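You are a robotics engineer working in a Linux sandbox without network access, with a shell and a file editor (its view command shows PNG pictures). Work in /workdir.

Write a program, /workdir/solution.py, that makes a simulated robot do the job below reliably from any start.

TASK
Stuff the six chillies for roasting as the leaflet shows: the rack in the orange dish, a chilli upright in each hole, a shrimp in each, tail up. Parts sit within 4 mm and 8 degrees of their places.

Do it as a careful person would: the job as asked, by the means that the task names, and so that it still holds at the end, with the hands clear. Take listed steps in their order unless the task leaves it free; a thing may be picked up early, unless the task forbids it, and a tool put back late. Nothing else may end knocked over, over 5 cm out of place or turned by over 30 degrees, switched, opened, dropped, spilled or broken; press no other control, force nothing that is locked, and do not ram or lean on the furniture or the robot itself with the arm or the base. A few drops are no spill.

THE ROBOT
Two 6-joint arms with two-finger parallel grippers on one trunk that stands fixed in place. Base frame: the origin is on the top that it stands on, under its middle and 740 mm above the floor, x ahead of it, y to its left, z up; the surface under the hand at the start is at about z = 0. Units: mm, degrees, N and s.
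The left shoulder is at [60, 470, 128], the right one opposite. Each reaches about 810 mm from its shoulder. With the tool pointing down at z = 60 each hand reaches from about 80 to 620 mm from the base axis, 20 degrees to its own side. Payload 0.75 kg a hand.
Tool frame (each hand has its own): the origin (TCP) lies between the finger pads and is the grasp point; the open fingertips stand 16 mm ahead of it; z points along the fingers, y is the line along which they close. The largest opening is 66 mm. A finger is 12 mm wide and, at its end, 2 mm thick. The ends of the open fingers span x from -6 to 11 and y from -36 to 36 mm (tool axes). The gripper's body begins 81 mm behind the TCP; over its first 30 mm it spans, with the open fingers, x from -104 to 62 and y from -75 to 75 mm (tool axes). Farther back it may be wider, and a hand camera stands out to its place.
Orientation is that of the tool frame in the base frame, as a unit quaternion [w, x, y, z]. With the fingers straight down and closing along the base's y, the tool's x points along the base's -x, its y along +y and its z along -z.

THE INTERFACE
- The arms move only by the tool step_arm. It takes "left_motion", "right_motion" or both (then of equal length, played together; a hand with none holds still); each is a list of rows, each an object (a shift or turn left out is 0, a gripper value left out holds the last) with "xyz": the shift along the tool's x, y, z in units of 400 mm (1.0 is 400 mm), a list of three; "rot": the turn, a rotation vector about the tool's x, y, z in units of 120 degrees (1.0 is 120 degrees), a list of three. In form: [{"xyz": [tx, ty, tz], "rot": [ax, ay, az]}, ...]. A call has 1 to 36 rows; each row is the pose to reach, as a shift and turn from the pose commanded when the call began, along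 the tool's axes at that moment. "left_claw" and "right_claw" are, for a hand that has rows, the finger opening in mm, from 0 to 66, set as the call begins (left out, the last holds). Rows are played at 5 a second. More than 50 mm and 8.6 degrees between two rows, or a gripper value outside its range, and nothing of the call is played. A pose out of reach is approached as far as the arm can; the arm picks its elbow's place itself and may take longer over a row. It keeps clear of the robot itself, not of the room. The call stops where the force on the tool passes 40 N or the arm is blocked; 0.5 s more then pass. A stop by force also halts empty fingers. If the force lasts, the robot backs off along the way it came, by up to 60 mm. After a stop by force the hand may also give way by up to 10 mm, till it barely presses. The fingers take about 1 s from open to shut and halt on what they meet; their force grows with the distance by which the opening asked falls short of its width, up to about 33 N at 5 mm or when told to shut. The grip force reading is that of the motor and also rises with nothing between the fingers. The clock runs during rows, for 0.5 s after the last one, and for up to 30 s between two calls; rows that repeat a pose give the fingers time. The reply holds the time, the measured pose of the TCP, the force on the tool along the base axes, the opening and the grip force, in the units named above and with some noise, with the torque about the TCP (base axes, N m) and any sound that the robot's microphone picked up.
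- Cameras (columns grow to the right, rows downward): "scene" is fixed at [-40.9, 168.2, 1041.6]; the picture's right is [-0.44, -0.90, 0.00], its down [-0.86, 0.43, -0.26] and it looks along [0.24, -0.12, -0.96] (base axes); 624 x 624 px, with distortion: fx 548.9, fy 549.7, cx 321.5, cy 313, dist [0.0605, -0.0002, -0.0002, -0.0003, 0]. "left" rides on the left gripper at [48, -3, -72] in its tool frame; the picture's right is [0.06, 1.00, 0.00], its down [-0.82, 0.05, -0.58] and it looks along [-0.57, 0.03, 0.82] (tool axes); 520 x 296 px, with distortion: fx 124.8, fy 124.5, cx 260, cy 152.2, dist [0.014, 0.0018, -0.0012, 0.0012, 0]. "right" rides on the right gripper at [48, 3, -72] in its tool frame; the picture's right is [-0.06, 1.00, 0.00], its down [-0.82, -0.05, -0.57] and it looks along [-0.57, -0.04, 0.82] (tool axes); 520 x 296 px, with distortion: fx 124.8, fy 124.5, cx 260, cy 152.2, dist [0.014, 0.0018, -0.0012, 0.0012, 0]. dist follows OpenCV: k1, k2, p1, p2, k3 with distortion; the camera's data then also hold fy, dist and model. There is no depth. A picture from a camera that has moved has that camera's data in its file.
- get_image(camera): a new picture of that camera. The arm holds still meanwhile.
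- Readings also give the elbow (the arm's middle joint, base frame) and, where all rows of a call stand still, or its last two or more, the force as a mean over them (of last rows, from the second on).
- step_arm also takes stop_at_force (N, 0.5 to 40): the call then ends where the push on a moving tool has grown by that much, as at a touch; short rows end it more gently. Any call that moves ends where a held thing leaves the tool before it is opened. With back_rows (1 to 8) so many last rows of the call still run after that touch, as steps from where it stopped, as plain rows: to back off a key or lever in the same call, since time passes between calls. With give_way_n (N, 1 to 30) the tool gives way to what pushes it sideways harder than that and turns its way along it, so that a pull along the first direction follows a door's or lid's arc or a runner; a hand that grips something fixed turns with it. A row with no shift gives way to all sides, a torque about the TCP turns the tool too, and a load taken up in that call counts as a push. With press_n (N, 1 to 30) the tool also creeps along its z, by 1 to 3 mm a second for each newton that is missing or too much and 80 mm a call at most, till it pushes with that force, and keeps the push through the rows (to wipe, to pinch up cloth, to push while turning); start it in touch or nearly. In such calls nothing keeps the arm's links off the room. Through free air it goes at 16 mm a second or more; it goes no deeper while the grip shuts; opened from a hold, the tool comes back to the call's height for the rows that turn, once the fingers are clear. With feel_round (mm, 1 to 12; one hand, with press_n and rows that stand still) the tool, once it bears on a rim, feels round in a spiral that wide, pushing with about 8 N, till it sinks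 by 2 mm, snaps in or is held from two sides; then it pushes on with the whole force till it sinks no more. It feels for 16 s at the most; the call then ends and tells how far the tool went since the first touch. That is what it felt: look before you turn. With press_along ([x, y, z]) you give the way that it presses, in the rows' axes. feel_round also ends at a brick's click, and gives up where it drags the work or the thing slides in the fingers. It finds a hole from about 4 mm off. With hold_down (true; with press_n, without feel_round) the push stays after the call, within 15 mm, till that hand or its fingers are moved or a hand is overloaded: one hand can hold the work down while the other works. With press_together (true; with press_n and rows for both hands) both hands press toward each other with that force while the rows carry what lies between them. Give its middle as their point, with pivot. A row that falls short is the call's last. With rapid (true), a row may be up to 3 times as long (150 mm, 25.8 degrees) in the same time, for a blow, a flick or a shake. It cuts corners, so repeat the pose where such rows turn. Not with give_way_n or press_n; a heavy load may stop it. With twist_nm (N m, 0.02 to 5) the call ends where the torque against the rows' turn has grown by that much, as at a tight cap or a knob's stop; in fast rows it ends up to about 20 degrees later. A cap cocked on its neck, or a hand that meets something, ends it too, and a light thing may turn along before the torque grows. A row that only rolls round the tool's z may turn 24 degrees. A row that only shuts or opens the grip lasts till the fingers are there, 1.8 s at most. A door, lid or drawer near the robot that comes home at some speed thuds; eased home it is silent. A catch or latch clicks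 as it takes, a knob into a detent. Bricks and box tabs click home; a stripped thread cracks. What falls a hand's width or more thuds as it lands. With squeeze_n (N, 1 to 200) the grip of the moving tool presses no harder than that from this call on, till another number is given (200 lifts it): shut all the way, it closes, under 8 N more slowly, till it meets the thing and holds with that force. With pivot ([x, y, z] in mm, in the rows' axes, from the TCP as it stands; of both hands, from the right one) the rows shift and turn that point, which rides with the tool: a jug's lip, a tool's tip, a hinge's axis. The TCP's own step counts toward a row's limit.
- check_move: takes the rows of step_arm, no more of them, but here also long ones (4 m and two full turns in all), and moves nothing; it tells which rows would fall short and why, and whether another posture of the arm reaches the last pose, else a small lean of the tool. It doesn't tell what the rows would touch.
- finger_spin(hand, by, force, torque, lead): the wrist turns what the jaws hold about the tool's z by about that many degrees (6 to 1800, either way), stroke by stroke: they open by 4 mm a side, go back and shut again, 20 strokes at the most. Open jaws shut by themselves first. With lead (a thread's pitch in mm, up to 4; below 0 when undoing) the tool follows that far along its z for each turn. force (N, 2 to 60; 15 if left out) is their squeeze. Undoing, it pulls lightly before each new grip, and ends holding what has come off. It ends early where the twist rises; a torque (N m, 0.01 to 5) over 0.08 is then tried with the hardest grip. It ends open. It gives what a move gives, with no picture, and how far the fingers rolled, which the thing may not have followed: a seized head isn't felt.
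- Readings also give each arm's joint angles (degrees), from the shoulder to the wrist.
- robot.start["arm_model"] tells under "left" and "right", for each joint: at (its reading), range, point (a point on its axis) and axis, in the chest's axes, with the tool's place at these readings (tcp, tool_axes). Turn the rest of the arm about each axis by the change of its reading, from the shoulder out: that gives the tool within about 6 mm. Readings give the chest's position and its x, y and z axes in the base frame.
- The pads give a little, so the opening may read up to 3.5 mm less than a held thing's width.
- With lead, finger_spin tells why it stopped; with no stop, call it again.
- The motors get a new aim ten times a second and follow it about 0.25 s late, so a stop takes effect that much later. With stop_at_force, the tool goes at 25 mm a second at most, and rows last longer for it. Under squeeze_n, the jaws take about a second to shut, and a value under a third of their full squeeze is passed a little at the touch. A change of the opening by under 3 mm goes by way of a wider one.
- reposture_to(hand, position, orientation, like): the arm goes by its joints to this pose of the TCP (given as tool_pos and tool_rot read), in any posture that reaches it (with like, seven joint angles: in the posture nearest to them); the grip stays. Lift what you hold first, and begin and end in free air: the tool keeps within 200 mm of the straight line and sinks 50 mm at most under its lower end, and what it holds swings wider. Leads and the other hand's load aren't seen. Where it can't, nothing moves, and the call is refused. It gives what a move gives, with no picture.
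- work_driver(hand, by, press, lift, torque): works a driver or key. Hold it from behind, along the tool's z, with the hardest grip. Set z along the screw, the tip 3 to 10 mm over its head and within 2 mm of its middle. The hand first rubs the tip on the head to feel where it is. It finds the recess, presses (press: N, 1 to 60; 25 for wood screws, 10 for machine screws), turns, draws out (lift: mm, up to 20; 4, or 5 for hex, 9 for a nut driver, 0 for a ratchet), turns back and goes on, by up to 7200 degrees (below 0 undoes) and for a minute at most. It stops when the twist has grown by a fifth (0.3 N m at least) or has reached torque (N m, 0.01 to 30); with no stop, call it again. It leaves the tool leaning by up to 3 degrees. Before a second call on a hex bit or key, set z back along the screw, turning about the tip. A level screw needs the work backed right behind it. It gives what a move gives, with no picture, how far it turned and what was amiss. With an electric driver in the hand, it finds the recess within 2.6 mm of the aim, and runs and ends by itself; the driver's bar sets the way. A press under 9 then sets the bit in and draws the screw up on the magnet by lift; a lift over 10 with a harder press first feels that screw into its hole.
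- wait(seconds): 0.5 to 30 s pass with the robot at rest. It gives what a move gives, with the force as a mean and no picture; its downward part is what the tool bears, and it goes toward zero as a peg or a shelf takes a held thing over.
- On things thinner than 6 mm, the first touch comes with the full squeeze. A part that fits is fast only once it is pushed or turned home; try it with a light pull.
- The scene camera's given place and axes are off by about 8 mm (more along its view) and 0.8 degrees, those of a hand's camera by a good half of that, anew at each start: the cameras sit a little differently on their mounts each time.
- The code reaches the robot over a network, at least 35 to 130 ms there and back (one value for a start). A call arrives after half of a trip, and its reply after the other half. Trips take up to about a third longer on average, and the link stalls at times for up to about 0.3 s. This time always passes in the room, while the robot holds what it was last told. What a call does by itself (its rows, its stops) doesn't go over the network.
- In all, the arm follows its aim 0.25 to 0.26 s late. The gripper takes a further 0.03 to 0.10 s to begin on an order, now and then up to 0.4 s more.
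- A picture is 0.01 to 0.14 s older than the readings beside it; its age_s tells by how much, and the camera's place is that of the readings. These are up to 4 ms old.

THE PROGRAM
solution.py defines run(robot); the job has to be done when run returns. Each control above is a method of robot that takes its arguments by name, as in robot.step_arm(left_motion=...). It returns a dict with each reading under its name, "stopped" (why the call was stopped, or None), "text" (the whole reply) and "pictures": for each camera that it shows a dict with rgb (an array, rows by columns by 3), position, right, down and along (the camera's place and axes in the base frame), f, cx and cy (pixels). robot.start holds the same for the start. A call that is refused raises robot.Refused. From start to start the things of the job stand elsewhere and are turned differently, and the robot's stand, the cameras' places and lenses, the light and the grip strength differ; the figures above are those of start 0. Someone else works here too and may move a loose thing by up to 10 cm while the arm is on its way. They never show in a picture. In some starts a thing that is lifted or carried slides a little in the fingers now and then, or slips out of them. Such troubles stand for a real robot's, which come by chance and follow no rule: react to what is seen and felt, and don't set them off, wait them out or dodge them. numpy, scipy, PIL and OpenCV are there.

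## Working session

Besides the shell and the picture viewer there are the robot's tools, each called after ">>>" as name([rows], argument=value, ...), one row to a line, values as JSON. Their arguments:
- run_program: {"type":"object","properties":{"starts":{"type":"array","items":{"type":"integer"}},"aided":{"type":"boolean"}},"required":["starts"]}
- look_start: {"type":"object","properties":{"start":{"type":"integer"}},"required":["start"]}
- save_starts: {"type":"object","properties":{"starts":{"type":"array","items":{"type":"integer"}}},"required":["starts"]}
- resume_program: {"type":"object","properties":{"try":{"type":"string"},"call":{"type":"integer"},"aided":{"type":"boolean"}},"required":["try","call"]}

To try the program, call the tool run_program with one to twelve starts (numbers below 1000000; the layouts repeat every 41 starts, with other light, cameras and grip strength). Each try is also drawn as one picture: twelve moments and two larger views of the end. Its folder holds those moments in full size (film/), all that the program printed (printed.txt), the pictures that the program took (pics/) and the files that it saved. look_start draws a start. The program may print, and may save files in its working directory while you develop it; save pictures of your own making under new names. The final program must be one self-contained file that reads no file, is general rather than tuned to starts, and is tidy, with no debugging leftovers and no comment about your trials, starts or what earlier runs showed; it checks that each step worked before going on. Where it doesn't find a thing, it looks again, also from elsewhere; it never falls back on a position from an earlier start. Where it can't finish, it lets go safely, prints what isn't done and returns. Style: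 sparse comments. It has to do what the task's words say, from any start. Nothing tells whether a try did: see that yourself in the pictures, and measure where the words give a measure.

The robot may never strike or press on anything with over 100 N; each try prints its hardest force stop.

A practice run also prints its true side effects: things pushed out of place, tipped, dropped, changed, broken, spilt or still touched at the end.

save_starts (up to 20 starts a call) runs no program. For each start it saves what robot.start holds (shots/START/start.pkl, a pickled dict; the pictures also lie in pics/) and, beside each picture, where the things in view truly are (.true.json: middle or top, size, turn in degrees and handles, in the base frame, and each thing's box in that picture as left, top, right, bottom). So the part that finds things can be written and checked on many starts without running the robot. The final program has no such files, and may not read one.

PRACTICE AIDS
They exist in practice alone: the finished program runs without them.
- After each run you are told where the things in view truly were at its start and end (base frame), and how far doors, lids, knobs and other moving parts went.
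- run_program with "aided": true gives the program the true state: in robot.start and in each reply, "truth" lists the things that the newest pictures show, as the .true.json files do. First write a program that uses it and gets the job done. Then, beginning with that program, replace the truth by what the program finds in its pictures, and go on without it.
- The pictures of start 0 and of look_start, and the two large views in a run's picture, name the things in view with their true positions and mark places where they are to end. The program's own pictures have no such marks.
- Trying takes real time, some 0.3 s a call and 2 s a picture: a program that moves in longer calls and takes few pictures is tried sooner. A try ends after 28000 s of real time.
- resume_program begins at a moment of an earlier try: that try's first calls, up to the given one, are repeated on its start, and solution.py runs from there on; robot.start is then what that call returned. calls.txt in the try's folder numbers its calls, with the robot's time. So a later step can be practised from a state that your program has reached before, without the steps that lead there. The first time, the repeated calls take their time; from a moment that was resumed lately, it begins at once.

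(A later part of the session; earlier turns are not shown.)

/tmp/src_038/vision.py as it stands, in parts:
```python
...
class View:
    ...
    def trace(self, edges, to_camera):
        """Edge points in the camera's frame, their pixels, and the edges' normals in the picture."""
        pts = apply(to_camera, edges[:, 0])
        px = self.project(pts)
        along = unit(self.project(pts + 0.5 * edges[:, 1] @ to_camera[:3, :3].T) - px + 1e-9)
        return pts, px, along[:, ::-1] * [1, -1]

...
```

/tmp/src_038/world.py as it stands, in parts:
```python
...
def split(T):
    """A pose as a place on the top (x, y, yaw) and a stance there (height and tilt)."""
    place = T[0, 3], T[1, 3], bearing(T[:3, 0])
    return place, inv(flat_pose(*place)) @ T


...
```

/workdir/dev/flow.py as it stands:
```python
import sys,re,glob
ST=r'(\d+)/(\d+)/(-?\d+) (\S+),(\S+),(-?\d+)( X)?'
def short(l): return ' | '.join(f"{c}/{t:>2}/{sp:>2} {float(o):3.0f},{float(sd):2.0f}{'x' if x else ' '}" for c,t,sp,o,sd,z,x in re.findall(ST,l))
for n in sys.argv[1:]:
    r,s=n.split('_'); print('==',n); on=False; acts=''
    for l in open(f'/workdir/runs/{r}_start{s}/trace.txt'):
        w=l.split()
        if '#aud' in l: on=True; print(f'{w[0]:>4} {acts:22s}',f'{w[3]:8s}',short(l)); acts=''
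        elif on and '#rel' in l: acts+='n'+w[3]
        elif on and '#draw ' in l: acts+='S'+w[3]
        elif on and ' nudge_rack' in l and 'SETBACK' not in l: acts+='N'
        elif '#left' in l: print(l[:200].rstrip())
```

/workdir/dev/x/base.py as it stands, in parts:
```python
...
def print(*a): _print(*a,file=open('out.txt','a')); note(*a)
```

```bash
cd /workdir; cat src/arm.py; cat src/shapes.py | sed -n 1,169p
```

```text
# -------------------------------------------------------------------- arms

ROW_MM, ROW_DEG = 42.0, 7.5
SHOULDER_NM = 11.5  # near this load the shoulder lifts only slowly


class Lag:
    """How far each joint rests from its command: sag and friction, learnt on the way."""

    def __init__(self):
        self.gain = np.array([[0, 0, 0.15, 0], [0, -0.13, 0.25, 0.08], [0, -0.13, 0.22, 0.07],
                              [0, -0.7, 0.15, 0], [0, -0.5, 0.18, 0], [0, 0, 0.22, 0]], float)
        spread = np.array([[0.2, 0, 0.08, 0], [0.3, 0.05, 0.15, 0.03], [0.3, 0.05, 0.15, 0.03],
                           [0.3, 0.4, 0.08, 0], [0.3, 0.4, 0.08, 0], [0.3, 0, 0.1, 0]])
        self.cov = np.array([np.diag(s ** 2) for s in spread])

    @staticmethod
    def terms(load, way):
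        return np.stack([np.ones(6), load, way, way * np.abs(load)], 1)

    def predict(self, load, way):
        return (self.terms(load, way) * self.gain).sum(1)

    def learn(self, load, way, seen, moved):
        f = self.terms(load, way)
        self.cov[:, 0, 0] += 0.04 ** 2
        stuck = (seen - self.predict(load, way)) * way > 0
        for j in np.flatnonzero(moved | stuck):
            k = self.cov[j] @ f[j] / (f[j] @ self.cov[j] @ f[j] + 0.15 ** 2)
            self.gain[j] += k * np.clip(seen[j] - f[j] @ self.gain[j], -0.8, 0.8)
            self.cov[j] -= np.outer(k, f[j] @ self.cov[j])


MOUNTS = {"left": pose(rot([-28.08, -26.41, 83.61]), [47.5, -2.85, -71.05]),
          "right": pose(rot([-26.85, -28.52, 90.22]), [47.45, 2.75, -71.75])}

# What the readings don't know: joint zeros, the foot's place and tilt, flex, the camera's seat.
ZEROS, FOOT, TILT, FLEX, SEAT = slice(0, 6), slice(6, 9), slice(9, 11), slice(11, 15), slice(15, 21)
ERROR_SPREAD = np.array([1.5, 1, 1, 4, 1.5, 3.5, 3, 3, 1.2, 0.4, 0.4, 0.04, 0.06, 0.35, 0.35, 0.3, 0.3, 0.3, 3, 3, 6])


def twist(x):
    return pose(rot(x[:3]), x[3:6])


def turn_columns(C, ways, points):
    """The camera's motion, in its own axes, per degree of turn about these lines."""
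    return np.vstack([(ways @ C[:3, :3]).T, np.radians(np.cross(ways, C[:3, 3] - points) @ C[:3, :3]).T])


def shift_columns(C):
    return np.vstack([np.zeros((3, 3)), C[:3, :3].T])


class Arm:
    """Joint angles are the motors' readings; poses are true ones, as far as `error` is known."""

    def __init__(self, robot, side):
        self.robot, self.side, self.chain = robot, side, Chain(side)
        self.error = np.zeros(21)
        self.lag = Lag()
        self.held, self.load = None, 0.0
        self.take(robot.start)
        self.forget_command()

    def take(self, reply):
        side = self.side
        self.reply = reply
        read = pose(Rotation.from_quat(np.roll(reply[side + "_tool_rot"], -1)).as_matrix(), reply[side + "_tool_pos"])
        self.q = self.chain.nearest(read, np.delete(reply[side + "_joint angles"], 2))
        self.opening, self.squeeze = reply[side + "_opening"], reply[side + "_finger_force"]
        self.force = np.array(reply[side + "_force"])

    def forget_command(self):
        self.way = np.zeros(6)
        self.command = self.chain.forward(self.q + self.lag.predict(self.chain.weight(self.q, self.load), self.way))

    def foot(self, error):
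        R, ground = rot(np.r_[error[TILT], 0]), self.chain.shoulder * [1, 1, 0]
        return pose(R, ground + error[FOOT] - R @ ground)

    def bent(self, q, error):
        return q + error[ZEROS] + np.r_[0, error[FLEX], 0] * self.chain.weight(q)

    def tool(self, q, error=None):
        error = self.error if error is None else error
        return self.foot(error) @ self.chain.forward(self.bent(q, error))

    @property
    def T(self):
        return self.tool(self.q)

    @property
    def mount(self):
        return MOUNTS[self.side] @ twist(self.error[SEAT])

    def camera(self, q, error):
        """The camera's pose, and how it moves with each entry of `error`."""
        C = self.tool(q, error) @ MOUNTS[self.side] @ twist(error[SEAT])
        F = self.foot(error)
        ways, points = self.chain.axes(self.bent(q, error))
        joints = turn_columns(C, ways @ F[:3, :3].T, apply(F, points))
        tilt = turn_columns(C, np.eye(3)[:2], self.chain.shoulder * [1, 1, 0])
        return C, np.hstack([joints, shift_columns(C), tilt, (joints * self.chain.weight(q))[:, 1:5], np.eye(6)])

    def solve(self, T, margin=6.0):
        """Readings that give this pose, with the wrist bent the usual way; None if there are none."""
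        q = self.chain.solve(inv(self.foot(self.error)) @ T)
        if q is None:
            return None
        q = 2 * q - self.bent(q, self.error)
        return q if np.all(q > LIMITS[:, 0] + margin) and np.all(q < LIMITS[:, 1] - margin) else None

    def play(self, poses, **options):
        rows = []
        for P in poses:
            D = inv(self.command) @ P
            rows.append({"xyz": (D[:3, 3] / 400).tolist(), "rot": (rotvec(D[:3, :3]) / 120).tolist()})
        self.take(self.robot.step_arm(**{self.side + "_motion": rows}, **options))
        self.command = poses[-1]
        if self.reply["stopped"]:
            self.forget_command()
        return not self.reply["stopped"]

    def follow(self, path, free=True, lead=0, rest=1, **options):
        """Go through these joint angles, leading each joint by its lag. False if the arm was stopped."""
        begin, last, way = self.q, self.q, self.way
        before, poses = self.chain.nearest(self.command, self.q), [self.command] * lead
        for q in path:
            going = np.abs(q - last) > 0.06
            way, last = np.where(going, np.sign(q - last), way), np.where(going, q, last)
            aim = q + self.lag.predict(self.chain.weight(q, self.load), way)
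            if len(path) == 1 and np.abs(q - begin).max() < 2:
                onward = np.where(way == self.way, before + 1.2 * (q - begin), aim)
                aim = np.where(going, onward, before)
            poses += self.rows_between(before, aim)
            before = aim
        poses += poses[-1:] * rest
        for i in range(0, len(poses), 36):
            if not self.play(poses[i:i + 36], **options):
                return False
        self.way = way
        if free:
            self.lag.learn(self.chain.weight(self.q, self.load), way, before - self.q, (self.q - begin) * way > 0.1)
        return True

    def rows_between(self, a, b):
        lift = (a[1] - b[1]) / max(0.7, 3 * (SHOULDER_NM - self.chain.weight(a, self.load)[1]))
        n = max(1, int(np.ceil(max(np.abs(b - a).max() / 9, lift))))
        while True:
            poses = [self.chain.forward(a + (b - a) * i / n) for i in range(n + 1)]
            worst = np.max([np.divide(gap(A, B), (ROW_MM, ROW_DEG)) for A, B in zip(poses, poses[1:])])
            if worst <= 1:
                return poses[1:]
            n = max(n + 1, int(n * worst))

    def line(self, T, step=15.0, start=None):
        """Joint angles along a straight line to T; None if a part of it is out of reach."""
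        start = self.T if start is None else start
        mm, deg = gap(start, T)
        n = int(max(1, np.ceil(mm / step), np.ceil(deg / 6)))
        path = [self.solve(blend(start, T, (i + 1) / n), 1.0) for i in range(n)]
        return None if any(q is None for q in path) else path

    def adjust(self, move, point, first_joint, weights=1.0, **options):
        """Shift a point of the tool and turn the tool a little, by the joints from this one on."""
        ways, points = self.chain.axes(self.q)
        J = np.vstack([np.radians(np.cross(ways, apply(self.T, point) - points)).T, ways.T]) * (np.arange(6) >= first_joint)
        weighted = J.T * weights
        return self.follow([self.q + np.linalg.solve(weighted @ J + 0.05 * np.eye(6), weighted @ move)], **options)

    def creep(self, shift, point):
        """A small level shift by the wrist, which sticks least."""
        return self.adjust(np.r_[shift, 0, 0, 0], point, 3, [1, 1, 0, 0.2, 0.2, 1], free=False)

    def settle(self, T, within=1.5, point=(0, 0, 0)):
        """Close in on a pose, judged at a point of the tool."""
        for slack in (1, 1.1, 1.3, 1.6, 2):
            miss = np.r_[apply(T, point) - apply(self.T, point), rotvec(T[:3, :3] @ self.T[:3, :3].T)]
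            mm, deg = np.linalg.norm(miss.reshape(2, 3), axis=1)
            rough = abs(miss[2]) > slack * max(within, 1.3) or deg > slack * 1.5
            if not rough and np.linalg.norm(miss[:2]) < slack * within or mm > 2.5 and self.force @ unit(miss[:3]) < -12:
                break
            coarse = mm > 4 or deg > 1.5
            if not (self.adjust(miss, point, 0 if coarse else 2) if rough or coarse else self.creep(miss[:3], point)):
                return False
        return True

    def grip(self, opening, squeeze=200, rows=4):
        self.play([self.command] * rows, squeeze_n=squeeze, **{self.side + "_claw": opening})
        return self.opening


# ------------------------------------------------------------------ shapes

LENGTH, WAIST, MOUTH, BORE = 72.0, 28.0, 16.0, 13.7


class Shape:
    """Rings strung along a line in the x-z plane; `radii` lie in that plane and `widths` across it."""

    def __init__(self, x, z, radii, widths):
        self.centres, self.radii = np.c_[x, 0 * x, z], radii
        self.stretch = np.c_[np.ones(len(x)), widths / radii, np.ones(len(x))]
        step = np.gradient(self.centres, axis=0)
        self.along, self.slope = unit(step), np.gradient(np.maximum(radii, widths)) / np.linalg.norm(step, axis=1)
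        self.balls = np.c_[self.centres, np.maximum(radii, widths)][1:-1:3]

    def flanks(self, eye):
        """Where lines of sight graze the body: points with outward normals, and their rings."""
        d = (eye - self.centres) / self.stretch
        ahead = (d * self.along).sum(1)
        across = d - ahead[:, None] * self.along + 1e-9
        c = (self.radii + self.slope * ahead) / np.linalg.norm(across, axis=1)
        u, s = unit(across), np.sqrt(np.maximum(1 - c * c, 0))
        out = []
        for side in (1, -1):
            radial = c[:, None] * u + side * s[:, None] * np.cross(self.along, u)
            normal = unit((radial - self.slope[:, None] * self.along) / self.stretch)
            out.append(np.stack([self.centres + self.radii[:, None] * radial * self.stretch, normal], 1)[s > 0.3])
        return np.vstack(out), np.tile(np.flatnonzero(s > 0.3), 2)

    def ring(self, k, n, radius=None):
        a = 2 * np.pi * (np.arange(n) + 0.5) / n
        radial = np.cos(a)[:, None] * np.cross([0, 1, 0], self.along[k]) + np.sin(a)[:, None] * [0, 1, 0]
        return np.stack([self.centres[k] + (radius or self.radii[k]) * radial * self.stretch[k], unit(radial / self.stretch[k])], 1)

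    def end(self, k, n, eye):
        """The part of an end's rim that lies on the outline."""
        ring, out = self.ring(k, n), self.along[k] * (1 if k else -1)
        sight = unit(eye - ring[:, 0])
        side, facing = ((ring[:, 1] - self.slope[k] * self.along[k]) * sight).sum(1), sight @ out
        normal = unit(np.abs(facing)[:, None] * ring[:, 1] + np.abs(side)[:, None] * out + 1e-9)
        return np.stack([ring[:, 0], normal], 1)[side * facing < 0]

    @staticmethod
    def edges(surface, eye):
        return np.stack([surface[:, 0], unit(np.cross(eye - surface[:, 0], surface[:, 1]))], 1)


class Pod(Shape):
    def __init__(self):
        z = np.linspace(1, LENGTH, 22)
        radii = np.interp(z, (0, 3.5, 10, 20, 30, 45, 60, LENGTH), (1.1, 3.1, 6.4, 9.3, 12.2, 14.9, 16.9, MOUTH))
        super().__init__(0 * z, z, radii, radii)
        self.balls = np.vstack([self.balls[:-1], np.c_[self.ring(-1, 8, MOUTH - 3)[:, 0] - [0, 0, 4], np.full(8, 4.5)]])

    def outline(self, eye):
        """Edges as points and directions, and which of them border the mouth's bright rim."""
        edges = self.edges(np.vstack([self.flanks(eye)[0], self.end(0, 8, eye), self.end(-1, 28, eye)]), eye)
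        is_open = unit(eye - self.centres[-1])[2] > 0.25
        if is_open:
            edges = np.vstack([edges[edges[:, 0, 2] < LENGTH - 1], circle(self.centres[-1], BORE, 30) * [[1], [-1]]])
        return edges, (edges[:, 0, 2] > LENGTH - 1) & is_open


def find_mouth(view, seat):
    """Where a seated chilli's mouth lies in its seat's frame, by the bright ring of the cut; None if there is no such ring."""
    x, y = stencil_grid(8, 0.25)
    mouths, ways = np.c_[x.ravel(), y.ravel()], circle([0, 0, 0], 1, 40)[:, 0, :2]

    def ring(radius):
        z = LENGTH - mouths @ ways.T * radius / (LENGTH - WAIST)
        return sample(view.lemon, view.pixels(apply(seat, np.dstack([mouths[:, None] + radius * ways, z]))))

    inner, middle, outer = (ring((BORE + MOUTH) / 2 + mm) for mm in (-2.45, 0, 2.45))
    score = np.sqrt(np.maximum(middle - inner, 0) * np.maximum(middle - outer, 0)).mean(axis=1)
    return np.average(mouths, 0, np.maximum(score - 0.9 * score.max(), 0)) if score.max() > 2 else None


def walled_in(eye, pts):
    """Which points in a chilli's frame don't show through its mouth."""
    depth = LENGTH - pts[:, 2:]
    passing = pts + (eye - pts) * depth / (eye[2] - pts[:, 2:])
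    return (depth[:, 0] > 0) & (np.hypot(passing[:, 0], passing[:, 1]) > BORE - 2.5)


class Curl(Shape):
    root, tip = 26, 1.1

    def __init__(self, straight=36.0, bend=24.3):
        s = np.linspace(0.9, 93.1, 33)
        a = np.clip((s - straight) / bend, 0, np.pi / 2)
        rest = s - straight - a * bend
        x, z = bend * (1 - np.cos(a)) + rest * np.sin(a), straight + bend * np.sin(a) + rest * np.cos(a)
        knots, s, body = (0, 5, 14, 25, 37, 50, 62, 73, 82, 94), np.linspace(0, 94, 33), (6, 7.9, 8.6, 8.6, 8.2, 7, 5.7)
        super().__init__(x, z, np.interp(s, knots, [*body, 3.9, 3.2, 2]), np.interp(s, knots, [*body, 4.2, 5.3, 6]))

    def outline(self, eye):
        """Edges as points and directions, and which of them border the red tail."""
        (flanks, rings), head = self.flanks(eye), self.end(0, 8, eye)
        sight, ahead = unit(eye - self.centres[self.root]), self.along[-1]
        edges, red = self.edges(np.vstack([flanks, head]), eye), np.r_[rings > self.root, np.zeros(len(head), bool)]
        if abs(sight @ ahead) < 0.85:
            across = unit(np.cross(sight, ahead))
            band = self.ring(self.root, 16)
            band = band[band[:, 1] @ unit(sight - (sight @ ahead) * ahead) > 0.5]
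            band = np.stack([band[:, 0] - 1.2 * ahead, np.cross(ahead, band[:, 1])], 1)
            fan = np.array([[self.centres[-1] + self.tip * ahead + [0, y, 0], [0, np.sign(across[1]), 0] if abs(across[1]) > 0.4 else across] for y in np.linspace(-4, 4, 6)])
            edges, red = np.vstack([edges, band, fan]), np.r_[red, np.ones(len(band) + len(fan), bool)]
        seen = ~shaded(eye, edges[:, 0], np.c_[self.centres, self.radii - 1.5][:self.root - 2], both_ways=True)
        return edges[seen], red[seen]


Fit = namedtuple("Fit", "T count quality")


def fit(kind, guess, pivot, spread, sights, search=True, filled=True):
    """Lay a thing's outline on pictures, turning and shifting it about the frame `pivot` within `spread`.

    `sights` pairs each view with a test for hidden points; `filled` also counts the colour inside the outline."""
    colour = kind.colour if filled else None
    spread, local, z = np.asarray(spread, float), inv(pivot) @ guess, np.zeros(6)

    def traces(z):
        T = pivot @ twist(z * spread) @ local
        for view, hidden in sights:
            edges, rim = kind.outline(apply(inv(T), view.C[:3, 3]))
            pts, px, normal = view.trace(edges, inv(view.C) @ T)
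            ok = view.clear(px, 2) & (pts[:, 2] > 0.4 * np.linalg.norm(pts, axis=1)) & ~hidden(view.C[:3, 3], apply(T, edges[:, 0]))
            if ok.any():
                yield view, edges[ok], rim[ok], pts[ok], px[ok], normal[ok]

    def filling(view, rim, pts, px, normal):
        if colour is None:
            return 0.0
        inward = normal * view.focal[0] / pts[:, 2:]
        contrast = sum(np.sign(mm) * sample(view.likeness[colour], px + mm * inward) for mm in (-5, -2, 2, 5))
        return 0.5 * contrast[..., ~rim].sum(-1) * len(rim) / max(np.sum(~rim), 20)

    def score(Z):
        turns = Rotation.from_rotvec(Z[:, :3] * spread[:3], degrees=True).as_matrix().transpose(0, 2, 1)
        total = np.zeros(len(Z))
        for view, edges, rim, pts, _, normal in seen:
            px = view.pixels(apply(pivot, apply(local, edges[:, 0]) @ turns + (Z[:, 3:] * spread[3:])[:, None]))
            strength = view.edge_strength(px, normal)
            if kind.tone == "flush" and rim.any():
                inner, outer = (sample(view.flush, px[:, rim] + way * normal[rim]) for way in (1.5, -1.5))
                strength[:, rim] = np.clip((inner - outer) / 0.25, 0, 1.5)
            total += strength.sum(1) + filling(view, rim, pts, px, normal)
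        return total / 2

    if search:
        seen = list(traces(z))
        z = best_of_draws(score, 1.3 * np.eye(6), rounds=5, draws=200)
    for reach in (3, 3, 2, 2, 1.5):
        H, g, count, merit = np.eye(6), -z, 0, 0.0
        centre = apply(pivot, z[3:] * spread[3:])
        for view, _, rim, pts, px, normal in traces(z):
            offset, contrast = np.where(rim, find_edges(getattr(view, kind.tone), px, normal, reach), find_edges(view.soft, px, normal, reach))
            moves = np.c_[turn_columns(view.C, pivot[:3, :3].T, centre), shift_columns(view.C) @ pivot[:3, :3]]
            slopes = view.slopes(pts, normal)
            J = -slopes @ moves * spread
            weight = (contrast > 0.07) / (1 + (4 * offset / reach) ** 2)
            H, g, count = H + J.T @ (J * weight[:, None]), g + J.T @ (weight * offset), count + len(px)
            met = np.sum((contrast > 0.07) & (np.abs(offset) < np.maximum(0.9, 0.6 * np.linalg.norm(slopes[:, 3:], axis=1))))
            share = 0 if colour is None else min(np.sum(~rim) / 20, 1)
            merit += (1 - share / 2) * met + 0.7 * filling(view, rim, pts, px, normal)
        z = z + np.linalg.solve(H, g)
    return Fit(pivot @ twist(z * spread) @ local, count, merit / max(count, 1))
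```

```bash
cd /workdir; python3 dev/flow.py 038_58 038_60 038_61 039_63 2>&1 | cut -c1-170 | head -70
```

```text
== 038_58
 482                        R1,0,1   1/15/ 7   2,-7x | 1/12/ 0   4,-5x | 1/10/-10   3,-1x | 1/ 5/ 0   5,-2x | 1/ 4/ 1   4,-0x | 1/ 7/-8   6,-3x
 588 n0n5n2n1NN             R1,0,0   2/ 7/-6   6, 4x | 3/ 9/-1   7,-1x | 4/ 8/-1   6,-0x | 1/ 7/ 0   6,-2x | 1/ 7/ 4   5, 1x | 1/ 9/ 3   6, 0x
 615 n0                     R1,0,0   2/ 6/-1   6,-0x | 3/ 9/-1   7,-1x | 4/ 8/-1   6,-0x | 1/ 7/ 0   6,-2x | 1/ 7/ 4   5, 1x | 2/ 9/ 3   6, 0x
 672 S1S0S2N                R1,1,0   0/ 6/ 0   5,-0x | 0/ 7/ 4   5,-2x | 5/ 5/-3   1,-2  | 2/ 9/-1   7,-1x | 1/ 8/ 7   5, 3x | 1/ 8/ 6   5, 2x
 699 n2                     R1,1,1   1/ 7/-1   6,-1x | 1/ 7/ 3   5,-1x | 0/ 2/-1   3, 1  | 2/ 9/-2   6,-2x | 1/ 8/ 6   5, 2x | 1/ 8/ 5   6, 2x
 741 S1S0S2                 R1,1,0   6/ 6/ 2  -0, 2  | 4/ 9/ 8   3, 2x | 4/ 6/ 0   2,-4x | 5/ 3/-2   2,-1  | 0/ 7/ 7   4, 2x | 6/ 8/10   0,-1x
 768 n2                     R1,1,0   5/ 6/ 2   1, 2  | 4/ 9/ 8   3, 2x | 0/ 4/ 0   6, 1x | 4/ 4/-2   2,-2  | 0/ 7/ 7   4, 2x | 5/ 8/ 9   0,-1x
 820 n5n1                   R1,1,0   5/ 7/ 2   1, 3  | 0/ 4/-1   5,-0x | 0/ 4/ 0   6, 1x | 3/ 5/-2   3,-2  | 0/ 7/ 7   4, 2x | 1/ 6/ 2   5, 2x
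 863 S1S0S2                 R2,1,0   6/ 5/ 0  -1, 2  | 4/ 9/ 5   3, 2x | 5/ 8/-3   1,-4x | 4/ 4/-1   3,-1  | 4/10/ 6   3, 9x | 6/ 8/ 6   1,-2x
 917 S1S1S2                 R1,1,1   6/ 5/-1   1, 3  | 5/ 7/-8   2,-2x | 5/ 8/-6   1,-2x | 1/ 9/-2   5,-2x | 1/ 7/-2   5,-2x | 6/ 7/ 2   1,-4x
== 038_60
 504                        R0,0,0   0/ 9/ 6   4,-6x | 1/14/ 3   2,-6x | 2/11/ 2   4,-5x | 6/13/-1   7, 0x | 2/ 6/ 1   5,-0x | 4/18/ 2  -2, 7x
 599 n0n5n2n3n1             R2,0,-1  4/11/ 1   5,-1x | 4/14/-13   6, 5x | 4/ 7/ 2   6,-1x | 4/11/ 1   7,-1x | 1/ 7/ 3   5, 0x | 3/ 8/ 6   5, 7x
 662 n0n1N                  R0,0,0   1/ 8/-4   6, 1x | 3/12/-9   5, 0x | 3/ 7/ 1   5,-2x | 6/14/ 0   8,-3x | 3/10/ 2   6,-0x | 3/10/ 5   6, 5x
 721 n5n3n1                 R0,1,0   1/ 8/-4   6, 2x | 4/10/-7   7, 3x | 4/ 8/ 1   6,-1x | 6/16/-1   6, 0x | 3/10/ 2   6,-0x | 3/ 7/ 3   6, 3x
 757 n3                     R0,1,0   1/ 8/-4   6, 2x | 4/10/-7   7, 3x | 4/ 8/ 1   6,-1x | 6/14/-1   7,-1x | 3/10/ 2   6,-0x | 3/ 7/ 3   6, 3x
 830 S1S0S2N                R-1,1,0  2/10/-1   6, 1x | 3/ 9/ 0   8, 2x | 2/10/ 2   5,-4x | 5/ 5/ 2   1,-3  | 1/ 9/ 0   5, 2x | 5/ 8/ 0   1,-4 
 949 S1S0S2S2NNN            R1,1,1   4/12/-4   5, 4x | 6/17/ 2   6,-3x | 6/15/-8   6, 4x | 1/10/-1   5,-3x | 0/11/-2   6, 1x | 1/10/-1   6,-3x
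== 038_61
 469                        R0,0,-1  3/18/ 4   0,-8x | 2/15/ 1  -0,-6x | 0/10/-4   3,-3x | 1/ 9/ 0   6,-1x | 3/ 8/ 2   6, 1x | 2/ 7/ 1   6, 1x
 550 n0n2n1                 R1,0,-1  1/ 5/ 1   5, 0x | 6/13/ 0   7, 0x | 3/10/ 1   5,-0x | 0/ 9/ 0   5,-2x | 2/ 8/ 3   7,-0x | 1/ 8/ 2   7, 1x
 630 S1S0S2N                R-1,0,0  1/ 7/ 3   6,-2x | 1/11/ 1   6, 2x | 3/ 9/ 3   3,-6x | 4/15/-2   6, 2x | 2/ 9/-2   6,-2x | 0/ 8/ 2   6,-0x
 740 n5n2n3n1N              R0,-1,0  2/10/ 3   5,-1x | 5/ 8/-2   6, 3x | 4/11/-1   6, 0x | 4/10/ 0   7, 3x | 3/ 9/-2   6,-0x | 2/ 7/ 0   5,-0x
 843 S1S0S2NN               R-1,0,0  1/ 9/ 5   6, 0x | 1/ 8/ 2   6, 0x | 4/10/-1   2,-6x | 2/ 9/ 3   6, 2x | 2/11/-3   5,-0x | 3/12/ 3   6, 3x
 944 n0n5n2n4N              R0,1,-1  3/ 8/-3   5,-1x | 3/11/ 2   6,-3x | 4/ 8/-1   6,-3x | 3/12/ 3   7,-0x | 2/ 9/-1   6,-2x | 3/10/ 0   6,-2x
== 039_63
 448                        R-1,0,0  4/19/ 0  -2,-7x | 2/13/-3   4,-4x | 2/11/ 3   4,-5x | 6/13/-1   6,-2x | 1/13/-2   1, 5x | 2/ 1/ 1   2,-0 
 547 n0n2n3n1n4             R-1,1,0  6/14/-2   7, 2x | 3/ 9/ 1   7, 1x | 2/ 5/ 0   5, 1x | 6/14/ 0   7,-0x | 2/ 5/ 2   5,-0x | 0/ 3/ 1   6, 0x
 575 n0                     R-1,1,0  6/12/-4   7, 3x | 3/ 9/ 1   6,-0x | 2/ 5/ 0   5, 1x | 7/14/-1   7,-0x | 2/ 5/ 2   5,-0x | 0/ 3/ 1   6, 0x
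 686 n0S1S0S2S2N            R0,0,0   1/ 8/ 1   7, 0x | 0/ 7/ 2   6,-0x | 0/ 8/ 4   6,-2x | 6/14/ 0   6,-2x | 4/12/ 1   5,-3x | 3/ 9/-3   6,-1x
 728 n2n4                   R0,0,0   1/ 8/ 0   6,-0x | 1/ 8/ 2   6,-1x | 3/ 6/-3   6, 2x | 6/15/ 0   6,-2x | 4/10/-2   6,-2x | 2/ 8/-3   5,-1x
 757 n3                     R0,0,0   1/ 8/ 0   6,-0x | 1/ 8/ 2   6,-1x | 3/ 6/-3   6, 2x | 6/11/ 0   7, 1x | 4/11/-2   6,-2x | 2/ 9/-3   6,-1x
 824 n1S1S0S2               R0,1,0   5/ 9/-1   2,-4x | 2/ 7/ 0   4,-2x | 5/ 7/ 1   1, 5x | 0/ 7/ 0   5, 0x | 2/ 9/ 3   5,-2x | 4/ 4/-3   2,-0 
 852 n0                     R0,1,0   0/ 6/-2   6,-0x | 2/ 7/ 0   5,-3x | 4/ 7/ 1   1, 5x | 0/ 7/ 0   5, 0x | 2/ 9/ 3   5,-2x | 4/ 4/-3   2,-0 
 882 n4                     R0,1,0   0/ 6/-2   6,-0x | 1/ 8/ 0   5,-2x | 4/ 7/ 0   1, 5x | 0/ 7/ 0   6, 0x | 1/ 8/-1   6,-2x | 3/ 5/-3   4,-0 
 955 S1S0S2S2               R0,1,0   2/ 7/ 0   4,-2x | 4/10/ 2   2, 4x | 6/ 6/-5  -0,-2  | 1/ 8/ 0   5, 0x | 2/10/-4   4, 2x | 4/ 4/-9   2,-5x
1014 n5n2n1                 R0,1,0   0/ 9/ 1   6,-2x | 1/ 9/-1   6,-1x | 1/ 8/ 0   6,-0x | 0/ 8/ 0   5, 0x | 1/11/-3   5, 2x | 0/ 3/ 0   5, 1x
1075 n0n2n4                 R0,1,0   1/ 4/ 1   6,-0x | 1/ 9/-1   6,-2x | 2/ 9/-5   6, 2x | 0/ 8/-1   5, 0x | 1/ 7/ 0   6,-1x | 0/ 4/ 1   5, 1x
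```

```bash
cd /workdir; diff /tmp/src_037/job.py /tmp/src_038/job.py | grep '^<' | cut -c1-200 | head -120; python3 dev/flow.py 037_53 037_54| cut -c1-170
```

```text
< # The weight of a shrimp's tail leans it on the rim and slowly tips the chilli outward, so chillies start LEAN degrees inward.
< LEAN = 5.0
<         self.drift = pose()
<     def nest(self, hole, spin=0.0):
<         """A shrimp's pose in a chilli that leans as it should."""
<         return self.berth(CHILLI, hole, spin) @ pose(None, [0, 0, SHRIMP.level])
< 
<     def tipping(self, hole, point):
<         """The pose of a lifted shrimp that passes through this point of the mouth's plane."""
<         head = np.array([-0.5, 0, SHRIMP.level + 5])
<         return self.seat(hole) @ pose(rot(np.degrees(np.cross(UP, unit([*point, LENGTH] - head)))), head)
< 
<     def perch(self, hole):
<         """A shrimp's pose just over its chilli's floor. With the head a little outward, the rim stops its lean sooner."""
<         return self.seat(hole) @ pose(rot([0, -1.5, 0]), [2.3, 0, SHRIMP.level + 1.2])
<                 poses = [raised(self.nest(hole, s), lift) for s in np.linspace(start, end, int(abs(start - end) / 8) + 2)]
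<                 last = [] if end else [self.tipping(hole, [-9, 0])]
<                     yield lift / 3 + abs(start) / 30 + 2 * max(7 - free, 0) + 60 * bool(end), (poses, end), [part.T, *poses, *last, self.nest(hole, end)]
<     def sight_mouth(self, arm, hole):
<         mouth = find_mouth(self.look(arm), self.seat(hole))
<         if mouth is not None:
<             self.lean_chilli(hole, mouth)
<         return mouth
< 
<     def tip_chilli(self, arm, hole):
<         """Push a chilli's mouth inward with the back of its lifted shrimp."""
<         local = arm.held.local
<         self.reach(arm, raised(self.nest(hole), 5) @ inv(local), 3, 1.5, local[:3, 3])
<         self.reach(arm, self.tipping(hole, [-7.6, 0]) @ inv(local), 2, free=False)
<         for _ in range(3):
<             mouth = self.sight_mouth(arm, hole)
<             if mouth is None or mouth[0] < -2.8:
<                 return
<             shift = [max(0.5 * (-4.4 - mouth[0]), -1.2), np.clip(-0.4 * mouth[1], -0.8, 0.8)]
<             self.check(arm, arm.creep(self.seat(hole)[:3, :2] @ shift, apply(local, [0, 0, 33])))
<         """Turn a shrimp's tail outward, tip its chilli inward, and stand the shrimp on its head."""
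<         if not spin:
<             self.tip_chilli(arm, hole)
<         T = raised(self.nest(hole, spin), 1.5) if spin else self.perch(hole)
<         self.reach(arm, T @ pose(None, [-0.7, 0, 2.5]) @ grip, 3, 1.0, head)
<         guesses, fits = [(part.T, 1), (part.T, 2.5)], []
<                 found = fit(part.kind, T, T @ pivot, scale * np.array(spread), [(view, hides) for view in views], search)
<         return max(fits, key=lambda found: found.quality)
<     def posture(self, part):
<         local = inv(part.kind.seat(part.hole)) @ part.local
<     def is_crooked(self, part, slack=0.0):
<         turn, shift = self.posture(part)
<         off, askew = gap(self.berth(SHRIMP, part.hole), part.T)
<         return max(np.linalg.norm(turn), askew) > 7 + slack or max(off, abs(shift[1])) > 3.6 + slack
<         """Act on what the last audit found."""
<         for food, hole in product((CHILLI, SHRIMP), range(6)):
<             if self.is_open(food, hole) or food is CHILLI and len(self.contents(hole)) == 1:
<                 self.persist(self.fill, food, hole, tries=2)
<         for hole in (0, 5, 2, 3, 1, 4):
<             if len(self.contents(hole)) == 2 and self.is_crooked(self.standing(SHRIMP, hole), slack):
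<                 self.persist(self.nestle, hole, tries=1)
<                 if self.holder() is not None:
<                     self.persist(self.fill, SHRIMP, hole, tries=2)
<             if part is None or self.is_crooked(part, slack):
<                 yield f"the {food.name} of hole {hole + 1} is " + ("missing" if part is None else "crooked")
<         for turn in range(11):
<             centred = self.persist(self.seat_rack, 2.4 if turn else 1.5, tries=2)
<             left = list(self.faults(min(0.15 * turn, 0.8))) + ["the rack isn't seen to be centred"] * (not centred) + ["the holes aren't all checked"] * (not checked)
<             if not left or turn == 10:
<             # What is near the limit now would be past it by the next audit.
<             self.set_right(-0.5 if turn else -2.0)
== 037_53
 545                        R1,-1,0  2/ 7/-1   6, 1  | 2/14/10   4,-8x | 3/11/ 4   4,-6x | 2/ 5/ 0   6, 1  | 2/ 7/-1   7,-2  | 1/ 5/ 1   6,-1 
 674 n0n5n2n3n1n4           R0,-1,0  0/ 4/ 0   6, 0  | 3/ 4/ 2   3, 0  | 1/ 9/13   4,-7x | 0/ 3/ 0   5,-0  | 1/10/ 2   5,-0x | 2/ 8/ 0   7,-2 
 804 n0n5n2n3n1n4           R-1,-1,-1 1/ 5/ 1   6,-2  | 0/ 5/ 0   6, 0  | 0/ 4/ 1   5, 0  | 2/ 4/ 2   3, 0  | 5/ 2/ 0   1,-0  | 2/ 9/ 0   6, 2x
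 875 n5n3n1                 R-1,-1,-1 1/ 5/ 1   6,-1  | 0/ 5/ 0   6,-1  | 0/ 4/ 1   5, 0  | 1/ 6/ 0   6, 1  | 0/ 7/ 0   5,-0  | 3/ 8/ 0   4, 4 
 947 n5n1n4                 R-1,-1,-1 1/ 6/ 1   6,-2  | 2/ 2/-1   2,-1  | 0/ 5/ 1   5, 0  | 1/ 7/ 0   6,-0  | 0/ 7/ 0   6,-1  | 1/ 7/ 1   6, 2 
 947  1681s #left []
== 037_54
 448                        R0,-1,0  2/17/10   0,-9x | 1/12/-1   4,-3x | 1/11/ 6   3,-7x | 3/ 9/ 1   4, 4x | 2/ 6/-1   4, 3  | 4/ 4/ 1  -2, 1 
 603 n0n5n2n3n1n4           R0,-1,0  1/10/-1   6, 2x | 2/ 7/-2   5, 2  | 1/ 9/ 2   6,-1x | 2/ 8/ 0   6, 0  | 0/ 8/-1   5,-1x | 4/10/ 0   6,-0x
 718 n0n5n2n3               R0,-1,0  1/ 8/ 0   6, 0  | 1/ 9/-1   6,-0x | 3/ 2/ 0   3, 1  | 3/ 3/ 0   4, 0  | 0/ 9/-1   5,-1x | 0/ 7/ 2   5, 2 
 803 n0n1n4                 R-1,-1,1 0/ 4/-1   6,-1  | 0/ 4/-2   6,-0  | 1/ 7/-1   6, 1  | 1/ 8/-1   6,-1x | 3/ 2/ 0   2, 1  | 1/ 8/ 1   6, 1x
 881 n2n3n1                 R-1,-1,1 0/ 4/-1   6,-1  | 5/ 2/-1   2, 0  | 0/ 3/ 1   5, 1  | 0/ 4/ 0   6,-0  | 0/ 6/ 0   5,-1  | 1/ 9/ 1   6, 1x
 941 n5n2                   R1,1,0   4/ 9/ 0   7,-2x | 3/10/ 0   7, 1x | 1/ 7/ 0   6,-2  | 3/12/ 5  -1, 7x | 3/ 8/ 2   5,-2x | 5/ 5/ 3  -1,-1 
```

```bash
cd /workdir; cat > dev/nes.py <<'E'
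import sys,re,glob,numpy as np
ST=r'(\d+)/(\d+)/(-?\d+) (\S+),(\S+),(-?\d+)( X)?'
for r in sys.argv[1:]:
    rows=[]; side=[]
    for d in sorted(glob.glob(f'/workdir/runs/{r}_start*')):
        prev=None; acts=[]; per=[]
        for l in open(d+'/trace.txt'):
            w=l.split()
            if '#aud' in l:
                cur=[[float(x) for x in m[:6]] for m in re.findall(ST,l)]
                if len(cur)!=6: prev=None; acts=[]; continue
                if prev and not any(a[0] in 'SN' for a in acts):
                    for h in range(6):
                        (rows if f'n{h}' in acts else side).append(prev[h]+cur[h])
                        if f'n{h}' in acts: per.append(np.hypot(cur[h][1],cur[h][2]))
                prev=cur; acts=[]
            elif '#rel' in l: acts.append('n'+w[3])
            elif '#draw ' in l: acts.append('S')
            elif ' nudge_rack' in l: acts.append('N')
        print(' ',d[-11:],np.round(per).astype(int))
    if not rows: continue
    R=np.array(rows); S=np.array(side); a=np.hypot(R[:,7],R[:,8]); top=(R[:,0]>=3)&(R[:,3]>4.5)
    print(r,'n',len(R),'P(<=7.5)',np.mean(a<=7.5).round(2),'upright before',(~top).sum(),np.mean(a[~top]<=7.5).round(2),'toppled before',top.sum(),np.mean(a[top]<=7.5).round(2),
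      'toppled after',np.mean((R[:,6]>=3)&(R[:,9]>4.5)).round(2),'side change',np.std(np.hypot(S[:,7],S[:,8])-np.hypot(S[:,1],S[:,2])).round(2),np.mean(np.hypot(S[:,7],S[:,8])-np.hypot(S[:,1],S[:,2])).round(2))
E
python3 dev/nes.py 035 036 037 038 039 2>&1 | grep -v Warn; grep -h '#wait\|#aud' runs/035_start36/trace.txt | tail -2 | cut -c1-200; grep -c '#aud' runs/034_start25/trace.txt
```

```text
  035_start36 [8 8 5 6 3 6 4 3 6 9 9 5 5 6 1 9]
  035_start37 [6 5 5 6 8 5 6 6 5 7 7 5 3 7 3 5 5 4 8]
  035_start39 [4 7 6 5 5 4 6 6 5 6 6 5 6 5 7 5 7]
  035_start41 [ 5 11 10  7  8  9]
  035_start42 [4 8 6 5 3 6 5 2 5 4 2]
  035_start43 [ 2  8  3  4  9  8  5  6  8  2  5  9  6 10  2]
035 n 84 P(<=7.5) 0.79 upright before 68 0.85 toppled before 16 0.5 toppled after 0.02 side change 1.63 0.76
  036_start44 [ 7  8  7 10  7 10  8  9]
  036_start45 [ 4  7 11  7  8  5  4 12 10 11  8 10]
  036_start46 [ 8 10  6  9  9  8  9 10  9  7  8 10]
  036_start48 [ 8  9  9  4  4 14  9 10  8 15]
036 n 42 P(<=7.5) 0.29 upright before 41 0.29 toppled before 1 0.0 toppled after 0.07 side change 2.95 1.38
  037_start50 [ 8 10 10  7 10  6  4  4 10  9  2  8  9  7  6  9  3 10]
  037_start53 [ 4  4 16  3 10  8  5  5  4  4  2  9  5  6  8  2  7  7]
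  037_start54 [10  7  9  8  8 10  8  2  3  7  4  4  2  2  3  4  7  6]
  037_start55 [ 6  7  8  9  7  9  6  7  8  2 10  7  5  8  9 13 11]
  037_start56 [ 5 10  7  3  8  6  5  9  5  1  9  6  8  7  4  4  3  4]
  037_start57 [8 7 7 6 1 6 4 9 7 8]
037 n 99 P(<=7.5) 0.62 upright before 86 0.6 toppled before 13 0.69 toppled after 0.02 side change 2.51 2.75
  038_start58 [6 2 4 4 6]
  038_start59 [ 7 15 11 16 11]
  038_start60 [11 19  7 11 10 12 16  8 14]
  038_start61 [ 5 13 10]
  038_start62 [ 5  4  6  3  5 10  6  7  5  5]
038 n 32 P(<=7.5) 0.53 upright before 24 0.71 toppled before 8 0.0 toppled after 0.53 side change 0.83 0.27
  039_start59 []
  039_start63 [14  9  5 14  5 13  7 10 11  6  8  9  8  3  4 10  7]
  039_start64 [ 6 10 14  6  8  5  7  8  9]
  039_start65 [6 8 8 6 7 7 5 7 4 8 8 3]
039 n 38 P(<=7.5) 0.5 upright before 32 0.53 toppled before 6 0.33 toppled after 0.29 side change 0.58 0.39
1281  2187s #aud  R0,0,0 1/5/0 5.3,-1,-2 X   | 2/5/0 5.6,2,-2 X    | 4/13/-2 6.2,-1,-4 X | 2/9/0 7.2,1,-3 X    | 6/6/1 -2.6,-1,2     | 1/8/1 6.3,1,-2 X    6s
1346  2286s #aud  R-1,0,0 2/1/0 2.2,-1,0      | 0/7/-6 4.7,3,-2 X   | 3/12/-2 5.2,-1,-4 X | 4/10/0 7.2,1,-3 X   | 1/6/0 6.6,-2,-2 X   | 2/10/1 6.3,1,-3 X   5s
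0
```

```bash
cd /workdir; for r in runs/033* runs/034*; do echo $r; grep '#' $r/trace.txt | tail -7 | cut -c1-110 | awk '{$1="";$2="";print}' ; done 2>/dev/null | head -60; ls /tmp/src_*
```

```text
runs/033_start19
  #insp 3 R-1,-3,0 C t6 z40 | S t6 spin-1 out-3.7 sd-0.8 z72 || C[-0.9 -6.4] S[ 0.5 -5.8 0.2] c[-3
  #insp 1 R-1,-3,0 C t2 z40 | S t14 spin-1 out5.6 sd2.5 z66 || C[1.4 4.2] S[ 4.7 13.4 -1.1] c[ 5.6
  #prod G46f2 down 1 R-1,-2,0 C t0 z40 | S t7 spin5 out6.1 sd-1.6 z68 || [2.1 0. ] corner [-6.2 -
  #prod G46f2 shut 1 R-1,-3,0 C t1 z40 | S t7 spin5 out5.2 sd-0.5 z68 || [ 1.8 -1.2] corner [-6.6
  #prod G46f2 push 1 R-1,-3,0 C t4 z40 | S t3 spin5 out1.2 sd-1.0 z70 || [-2.9 -0.8] corner [-10.
  #prod G46f2 open 1 R-1,-3,0 C t1 z40 | S t8 spin5 out6.0 sd-2.6 z68 || [ 2.7 -0.3] corner [-12.
  #insp 1 R-1,-3,0 C t1 z40 | S t8 spin5 out6.0 sd-2.6 z68 || C[0.7 3.1] S[1. 7.7 5.1] c[ 5.7 1.9
runs/033_start20
  #insp 4 R3,-2,0 C t1 z40 | S t7 spin2 out5.2 sd0.5 z68 || C[-0.8 2.7] S[0.9 5.8 2.1] c[ 6. 1.6
  #prod W24f2 down 4 R6,-3,0 C t1 z40 | S t8 spin-6 out5.3 sd-2.4 z68 || [0.8 0.1] corner [17.
  #prod W24f2 push 4 R6,-3,0 C t5 z40 | S t3 spin-6 out1.2 sd-1.6 z70 || [-4.1 0.3] corner [10.6
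  #prod W24f2 shut 4 R6,-4,0 C t5 z40 | S t4 spin-4 out1.2 sd-0.6 z69 || [-3.9 1.5] corner [10.7
  #prod W24f2 wait 4 R6,-4,0 C t5 z40 | S t4 spin-4 out1.2 sd-0.6 z69 || None corner [10.8 1.5 6
  #prod W24f2 open 4 R6,-4,0 C t5 z40 | S t4 spin-3 out1.2 sd-1.6 z69 || [-3.7 1.1] corner [ 6.9
  #insp 4 R6,-4,0 C t4 z40 | S t4 spin-3 out1.3 sd-2.6 z69 || C[ 0.3 -4. ] S[ 1. 3.2 -3.3] c[ 1.2
runs/033_start23
  #insp 2 R-4,-2,-1 C t5 z40 | S t5 spin0 out-1.9 sd3.2 z71 || C[ 2. -3.7] S[ 1. -5.5 -1.5] c[-1.
  #insp 3 R-4,-2,-1 C t4 z40 | S t12 spin2 out5.9 sd5.9 z67 || C[-2.4 3.3] S[-7.5 9.7 1.1] c[ 5.
  #prod G46f2 down 3 R-4,-2,-1 C t2 z40 | S t9 spin2 out4.9 sd5.9 z68 || [1.2 1.9] corner [-7.4
  #prod G46f2 shut 3 R-4,-2,-1 C t2 z40 | S t8 spin3 out4.9 sd3.9 z68 || [0.9 1.9] corner [-6.5
  #prod G46f2 push 3 R-4,-2,0 C t6 z40 | S t3 spin-2 out1.0 sd2.0 z70 || [-3.6 2.3] corner [-11.
  #prod G46f2 open 3 R-4,-2,0 C t5 z40 | S t4 spin-2 out1.0 sd2.0 z70 || [-2.9 2.3] corner [-11.
  #insp 3 R-4,-2,0 C t5 z40 | S t4 spin-2 out1.0 sd2.0 z70 || C[-3.3 -3.5] S[-2.5 3. -2.2] c[1.8
runs/033_start24
  #insp 3 R4,-3,0 C t5 z40 | S t5 spin-3 out-1.2 sd-0.3 z72 || C[-1.7 -4.7] S[ 1.7 -6.2 -1.9] c[-0.
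  #insp 1 R4,-3,0 C t2 z40 | S t10 spin0 out6.1 sd0.9 z67 || C[0.8 3.9] S[2. 9. 0.8] c[ 6.6 -0.6
  #prod G46f2 down 1 R4,-3,0 C t1 z40 | S t9 spin-1 out6.0 sd-0.1 z67 || [1.4 0. ] corner [-5.5
  #prod G46f2 shut 1 R4,-3,0 C t0 z40 | S t9 spin0 out4.6 sd-1.9 z67 || [1. 0.8] corner [-5.7 0
  #prod G46f2 push 1 R4,-3,0 C t3 z41 | S t6 spin0 out0.5 sd-2.1 z70 || [-5. 1.] corner [-9.5 1
  #prod G46f2 open 1 R4,-3,0 C t1 z40 | S t11 spin0 out5.6 sd-2.1 z67 || [2. 0.4] corner [-12.
  #insp 1 R4,-3,0 C t1 z40 | S t11 spin0 out5.6 sd-2.1 z67 || C[-0.6 3.1] S[-0.7 9.7 1.2] c[ 5.8
runs/034_start25
  #pre B 3 R3,2,0 C t6 z40 | S t4 spin-2 out-0.7 sd-1.1 z72 || [ 2.3 0.2 35.1] [ 0.1 -4.7 0.1]
  #rel B 3 R3,2,0 C t4 z40 | S t4 spin-2 out0.0 sd-3.2 z71
  #stroke B 3 R3,2,0 C t4 z40 | S t4 spin-2 out-0.9 sd-2.1 z71 || [-2.7 0.4] corner [ 9.6 -0.1 61
  #stroke B 3 R3,2,0 C t4 z40 | S t4 spin-3 out0.0 sd-3.2 z71 || [-2.5 -0.5] corner [ 9.2 0.3 61.
  #stroke B 3 R3,2,-1 C t5 z40 | S t5 spin-1 out-0.9 sd-2.1 z71 || [-3.3 -0.5] corner [10.1 -0.2 6
  #stroke B 3 R4,2,-1 C t6 z40 | S t6 spin-2 out-1.9 sd-2.0 z72 || [-5.5 0.1] corner [10. -0.2 6
  #insp 3 R4,2,-1 C t6 z40 | S t6 spin-2 out-1.9 sd-2.0 z72 || C[ 0.5 -6.4] S[ 1.3 -7.3 -1.8] c[-2.
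runs/034_start26
  #insp 1 R5,1,-1 C t6 z40 | S t6 spin-3 out-3.0 sd0.6 z72 || C[-0. -5.] S[-0.6 -6.2 -3.4] c[-3.2 -
  #insp 4 R5,1,-1 C t2 z40 | S t9 spin2 out5.8 sd0.7 z68 || C[-1.4 3.1] S[0.9 6.8 2.1] c[ 6.1 1.7
  #tip A 4 R5,1,-1 C t4 z40 | S t11 spin-1 out-8.4 sd-1.0 z77 || [-3.4 -0.1]
  #pre A 4 R5,1,-1 C t5 z40 | S t5 spin-1 out-1.8 sd0.0 z71 || [ 1.1 0.3 34.3] [-0.1 -4.3 0.1]
  #rel A 4 R5,1,-1 C t3 z40 | S t10 spin-3 out2.3 sd2.9 z69
  #stroke A 4 R6,1,0 C t4 z40 | S t10 spin-2 out1.4 sd2.4 z69 || [-3.7 1.6] corner [10.1 -4.2 73.
  #insp 4 R6,0,0 C t4 z40 | S t11 spin0 out4.9 sd3.3 z68 || C[-3.8 0.8] S[-6.4 5.8 2.1] c[ 4.6
runs/034_start27
  #stroke B 1 R-1,-3,-1 C t6 z40 | S t6 spin0 out-3.7 sd-0.5 z72 || [-4.9 0. ] corner [ 9.5 0.4
  #insp 1 R-1,-3,-1 C t6 z40 | S t6 spin0 out-3.7 sd-0.5 z72 || C[ 0. -6.] S[ 0.2 -7.1 -0.4] c[-3.4
  #insp 4 R-1,-3,-1 C t2 z40 | S t12 spin-2 out6.0 sd-2.6 z67 || C[0.8 3. ] S[ 4.2 10. -2.3] c[ 6.
  #pre C 4 R-1,-3,-1 C t0 z40 | S t1 spin0 out2.1 sd-1.1 z70 || [ 2.5 -0.8 33.9] [-0.1 0.1 -0.1]
  #rel C 4 R-1,-3,-1 C t2 z40 | S t8 spin-1 out6.1 sd-1.6 z68
  #stroke C 4 R-3,-4,0 C t6 z40 | S t13 spin2 out7.2 sd-1.6 z66 || [3.2 0.1] corner [15.1 -0.9 72.
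  #insp 4 R-3,-4,0 C t6 z40 | S t13 spin2 out7.2 sd-1.6 z66 || C[-0.5 5.9] S[ 0.9 11. 1.5] c[ 7.
runs/034_start28
  #tip B 4 R6,2,0 C t2 z40 | S t12 spin3 out-8.0 sd2.5 z77 || [-2.1 -0.3]
  #tip B 4 R6,2,0 C t3 z40 | S t12 spin3 out-8.0 sd2.5 z77 || [-2.2 -0.4]
  #tip B 4 R6,2,0 C t6 z40 | S t11 spin3 out-9.1 sd3.3 z77 || [-4.5 0.6]
/tmp/src_031:
arm.py
bench.py
food.py
job.py
kin.py
plan.py
room.py
shapes.py
vision.py
world.py

/tmp/src_033:
arm.py
bench.py
food.py
job.py
kin.py
plan.py
room.py
shapes.py
vision.py
world.py

/tmp/src_035:
arm.py
bench.py
food.py
job.py
kin.py
plan.py
room.py
shapes.py
vision.py
world.py

/tmp/src_036:
arm.py
bench.py
food.py
job.py
kin.py
plan.py
room.py
shapes.py
vision.py
world.py

/tmp/src_037:
arm.py
bench.py
food.py
job.py
kin.py
plan.py
room.py
shapes.py
vision.py
world.py

/tmp/src_038:
arm.py
bench.py
food.py
job.py
kin.py
plan.py
room.py
shapes.py
vision.py
world.py

/tmp/src_bak_1350:
arm.py
bench.py
food.py
job.py
kin.py
plan.py
room.py
shapes.py
vision.py
world.py

/tmp/src_bak_1520:
arm.py
bench.py
food.py
job.py
kin.py
plan.py
room.py
shapes.py
vision.py
world.py

/tmp/src_before_031:
arm.py
bench.py
food.py
job.py
kin.py
plan.py
room.py
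shapes.py
vision.py
world.py

/tmp/src_old:
arm.py
food.py
kin.py
plan.py
room.py
shapes.py
vision.py
world.py
```

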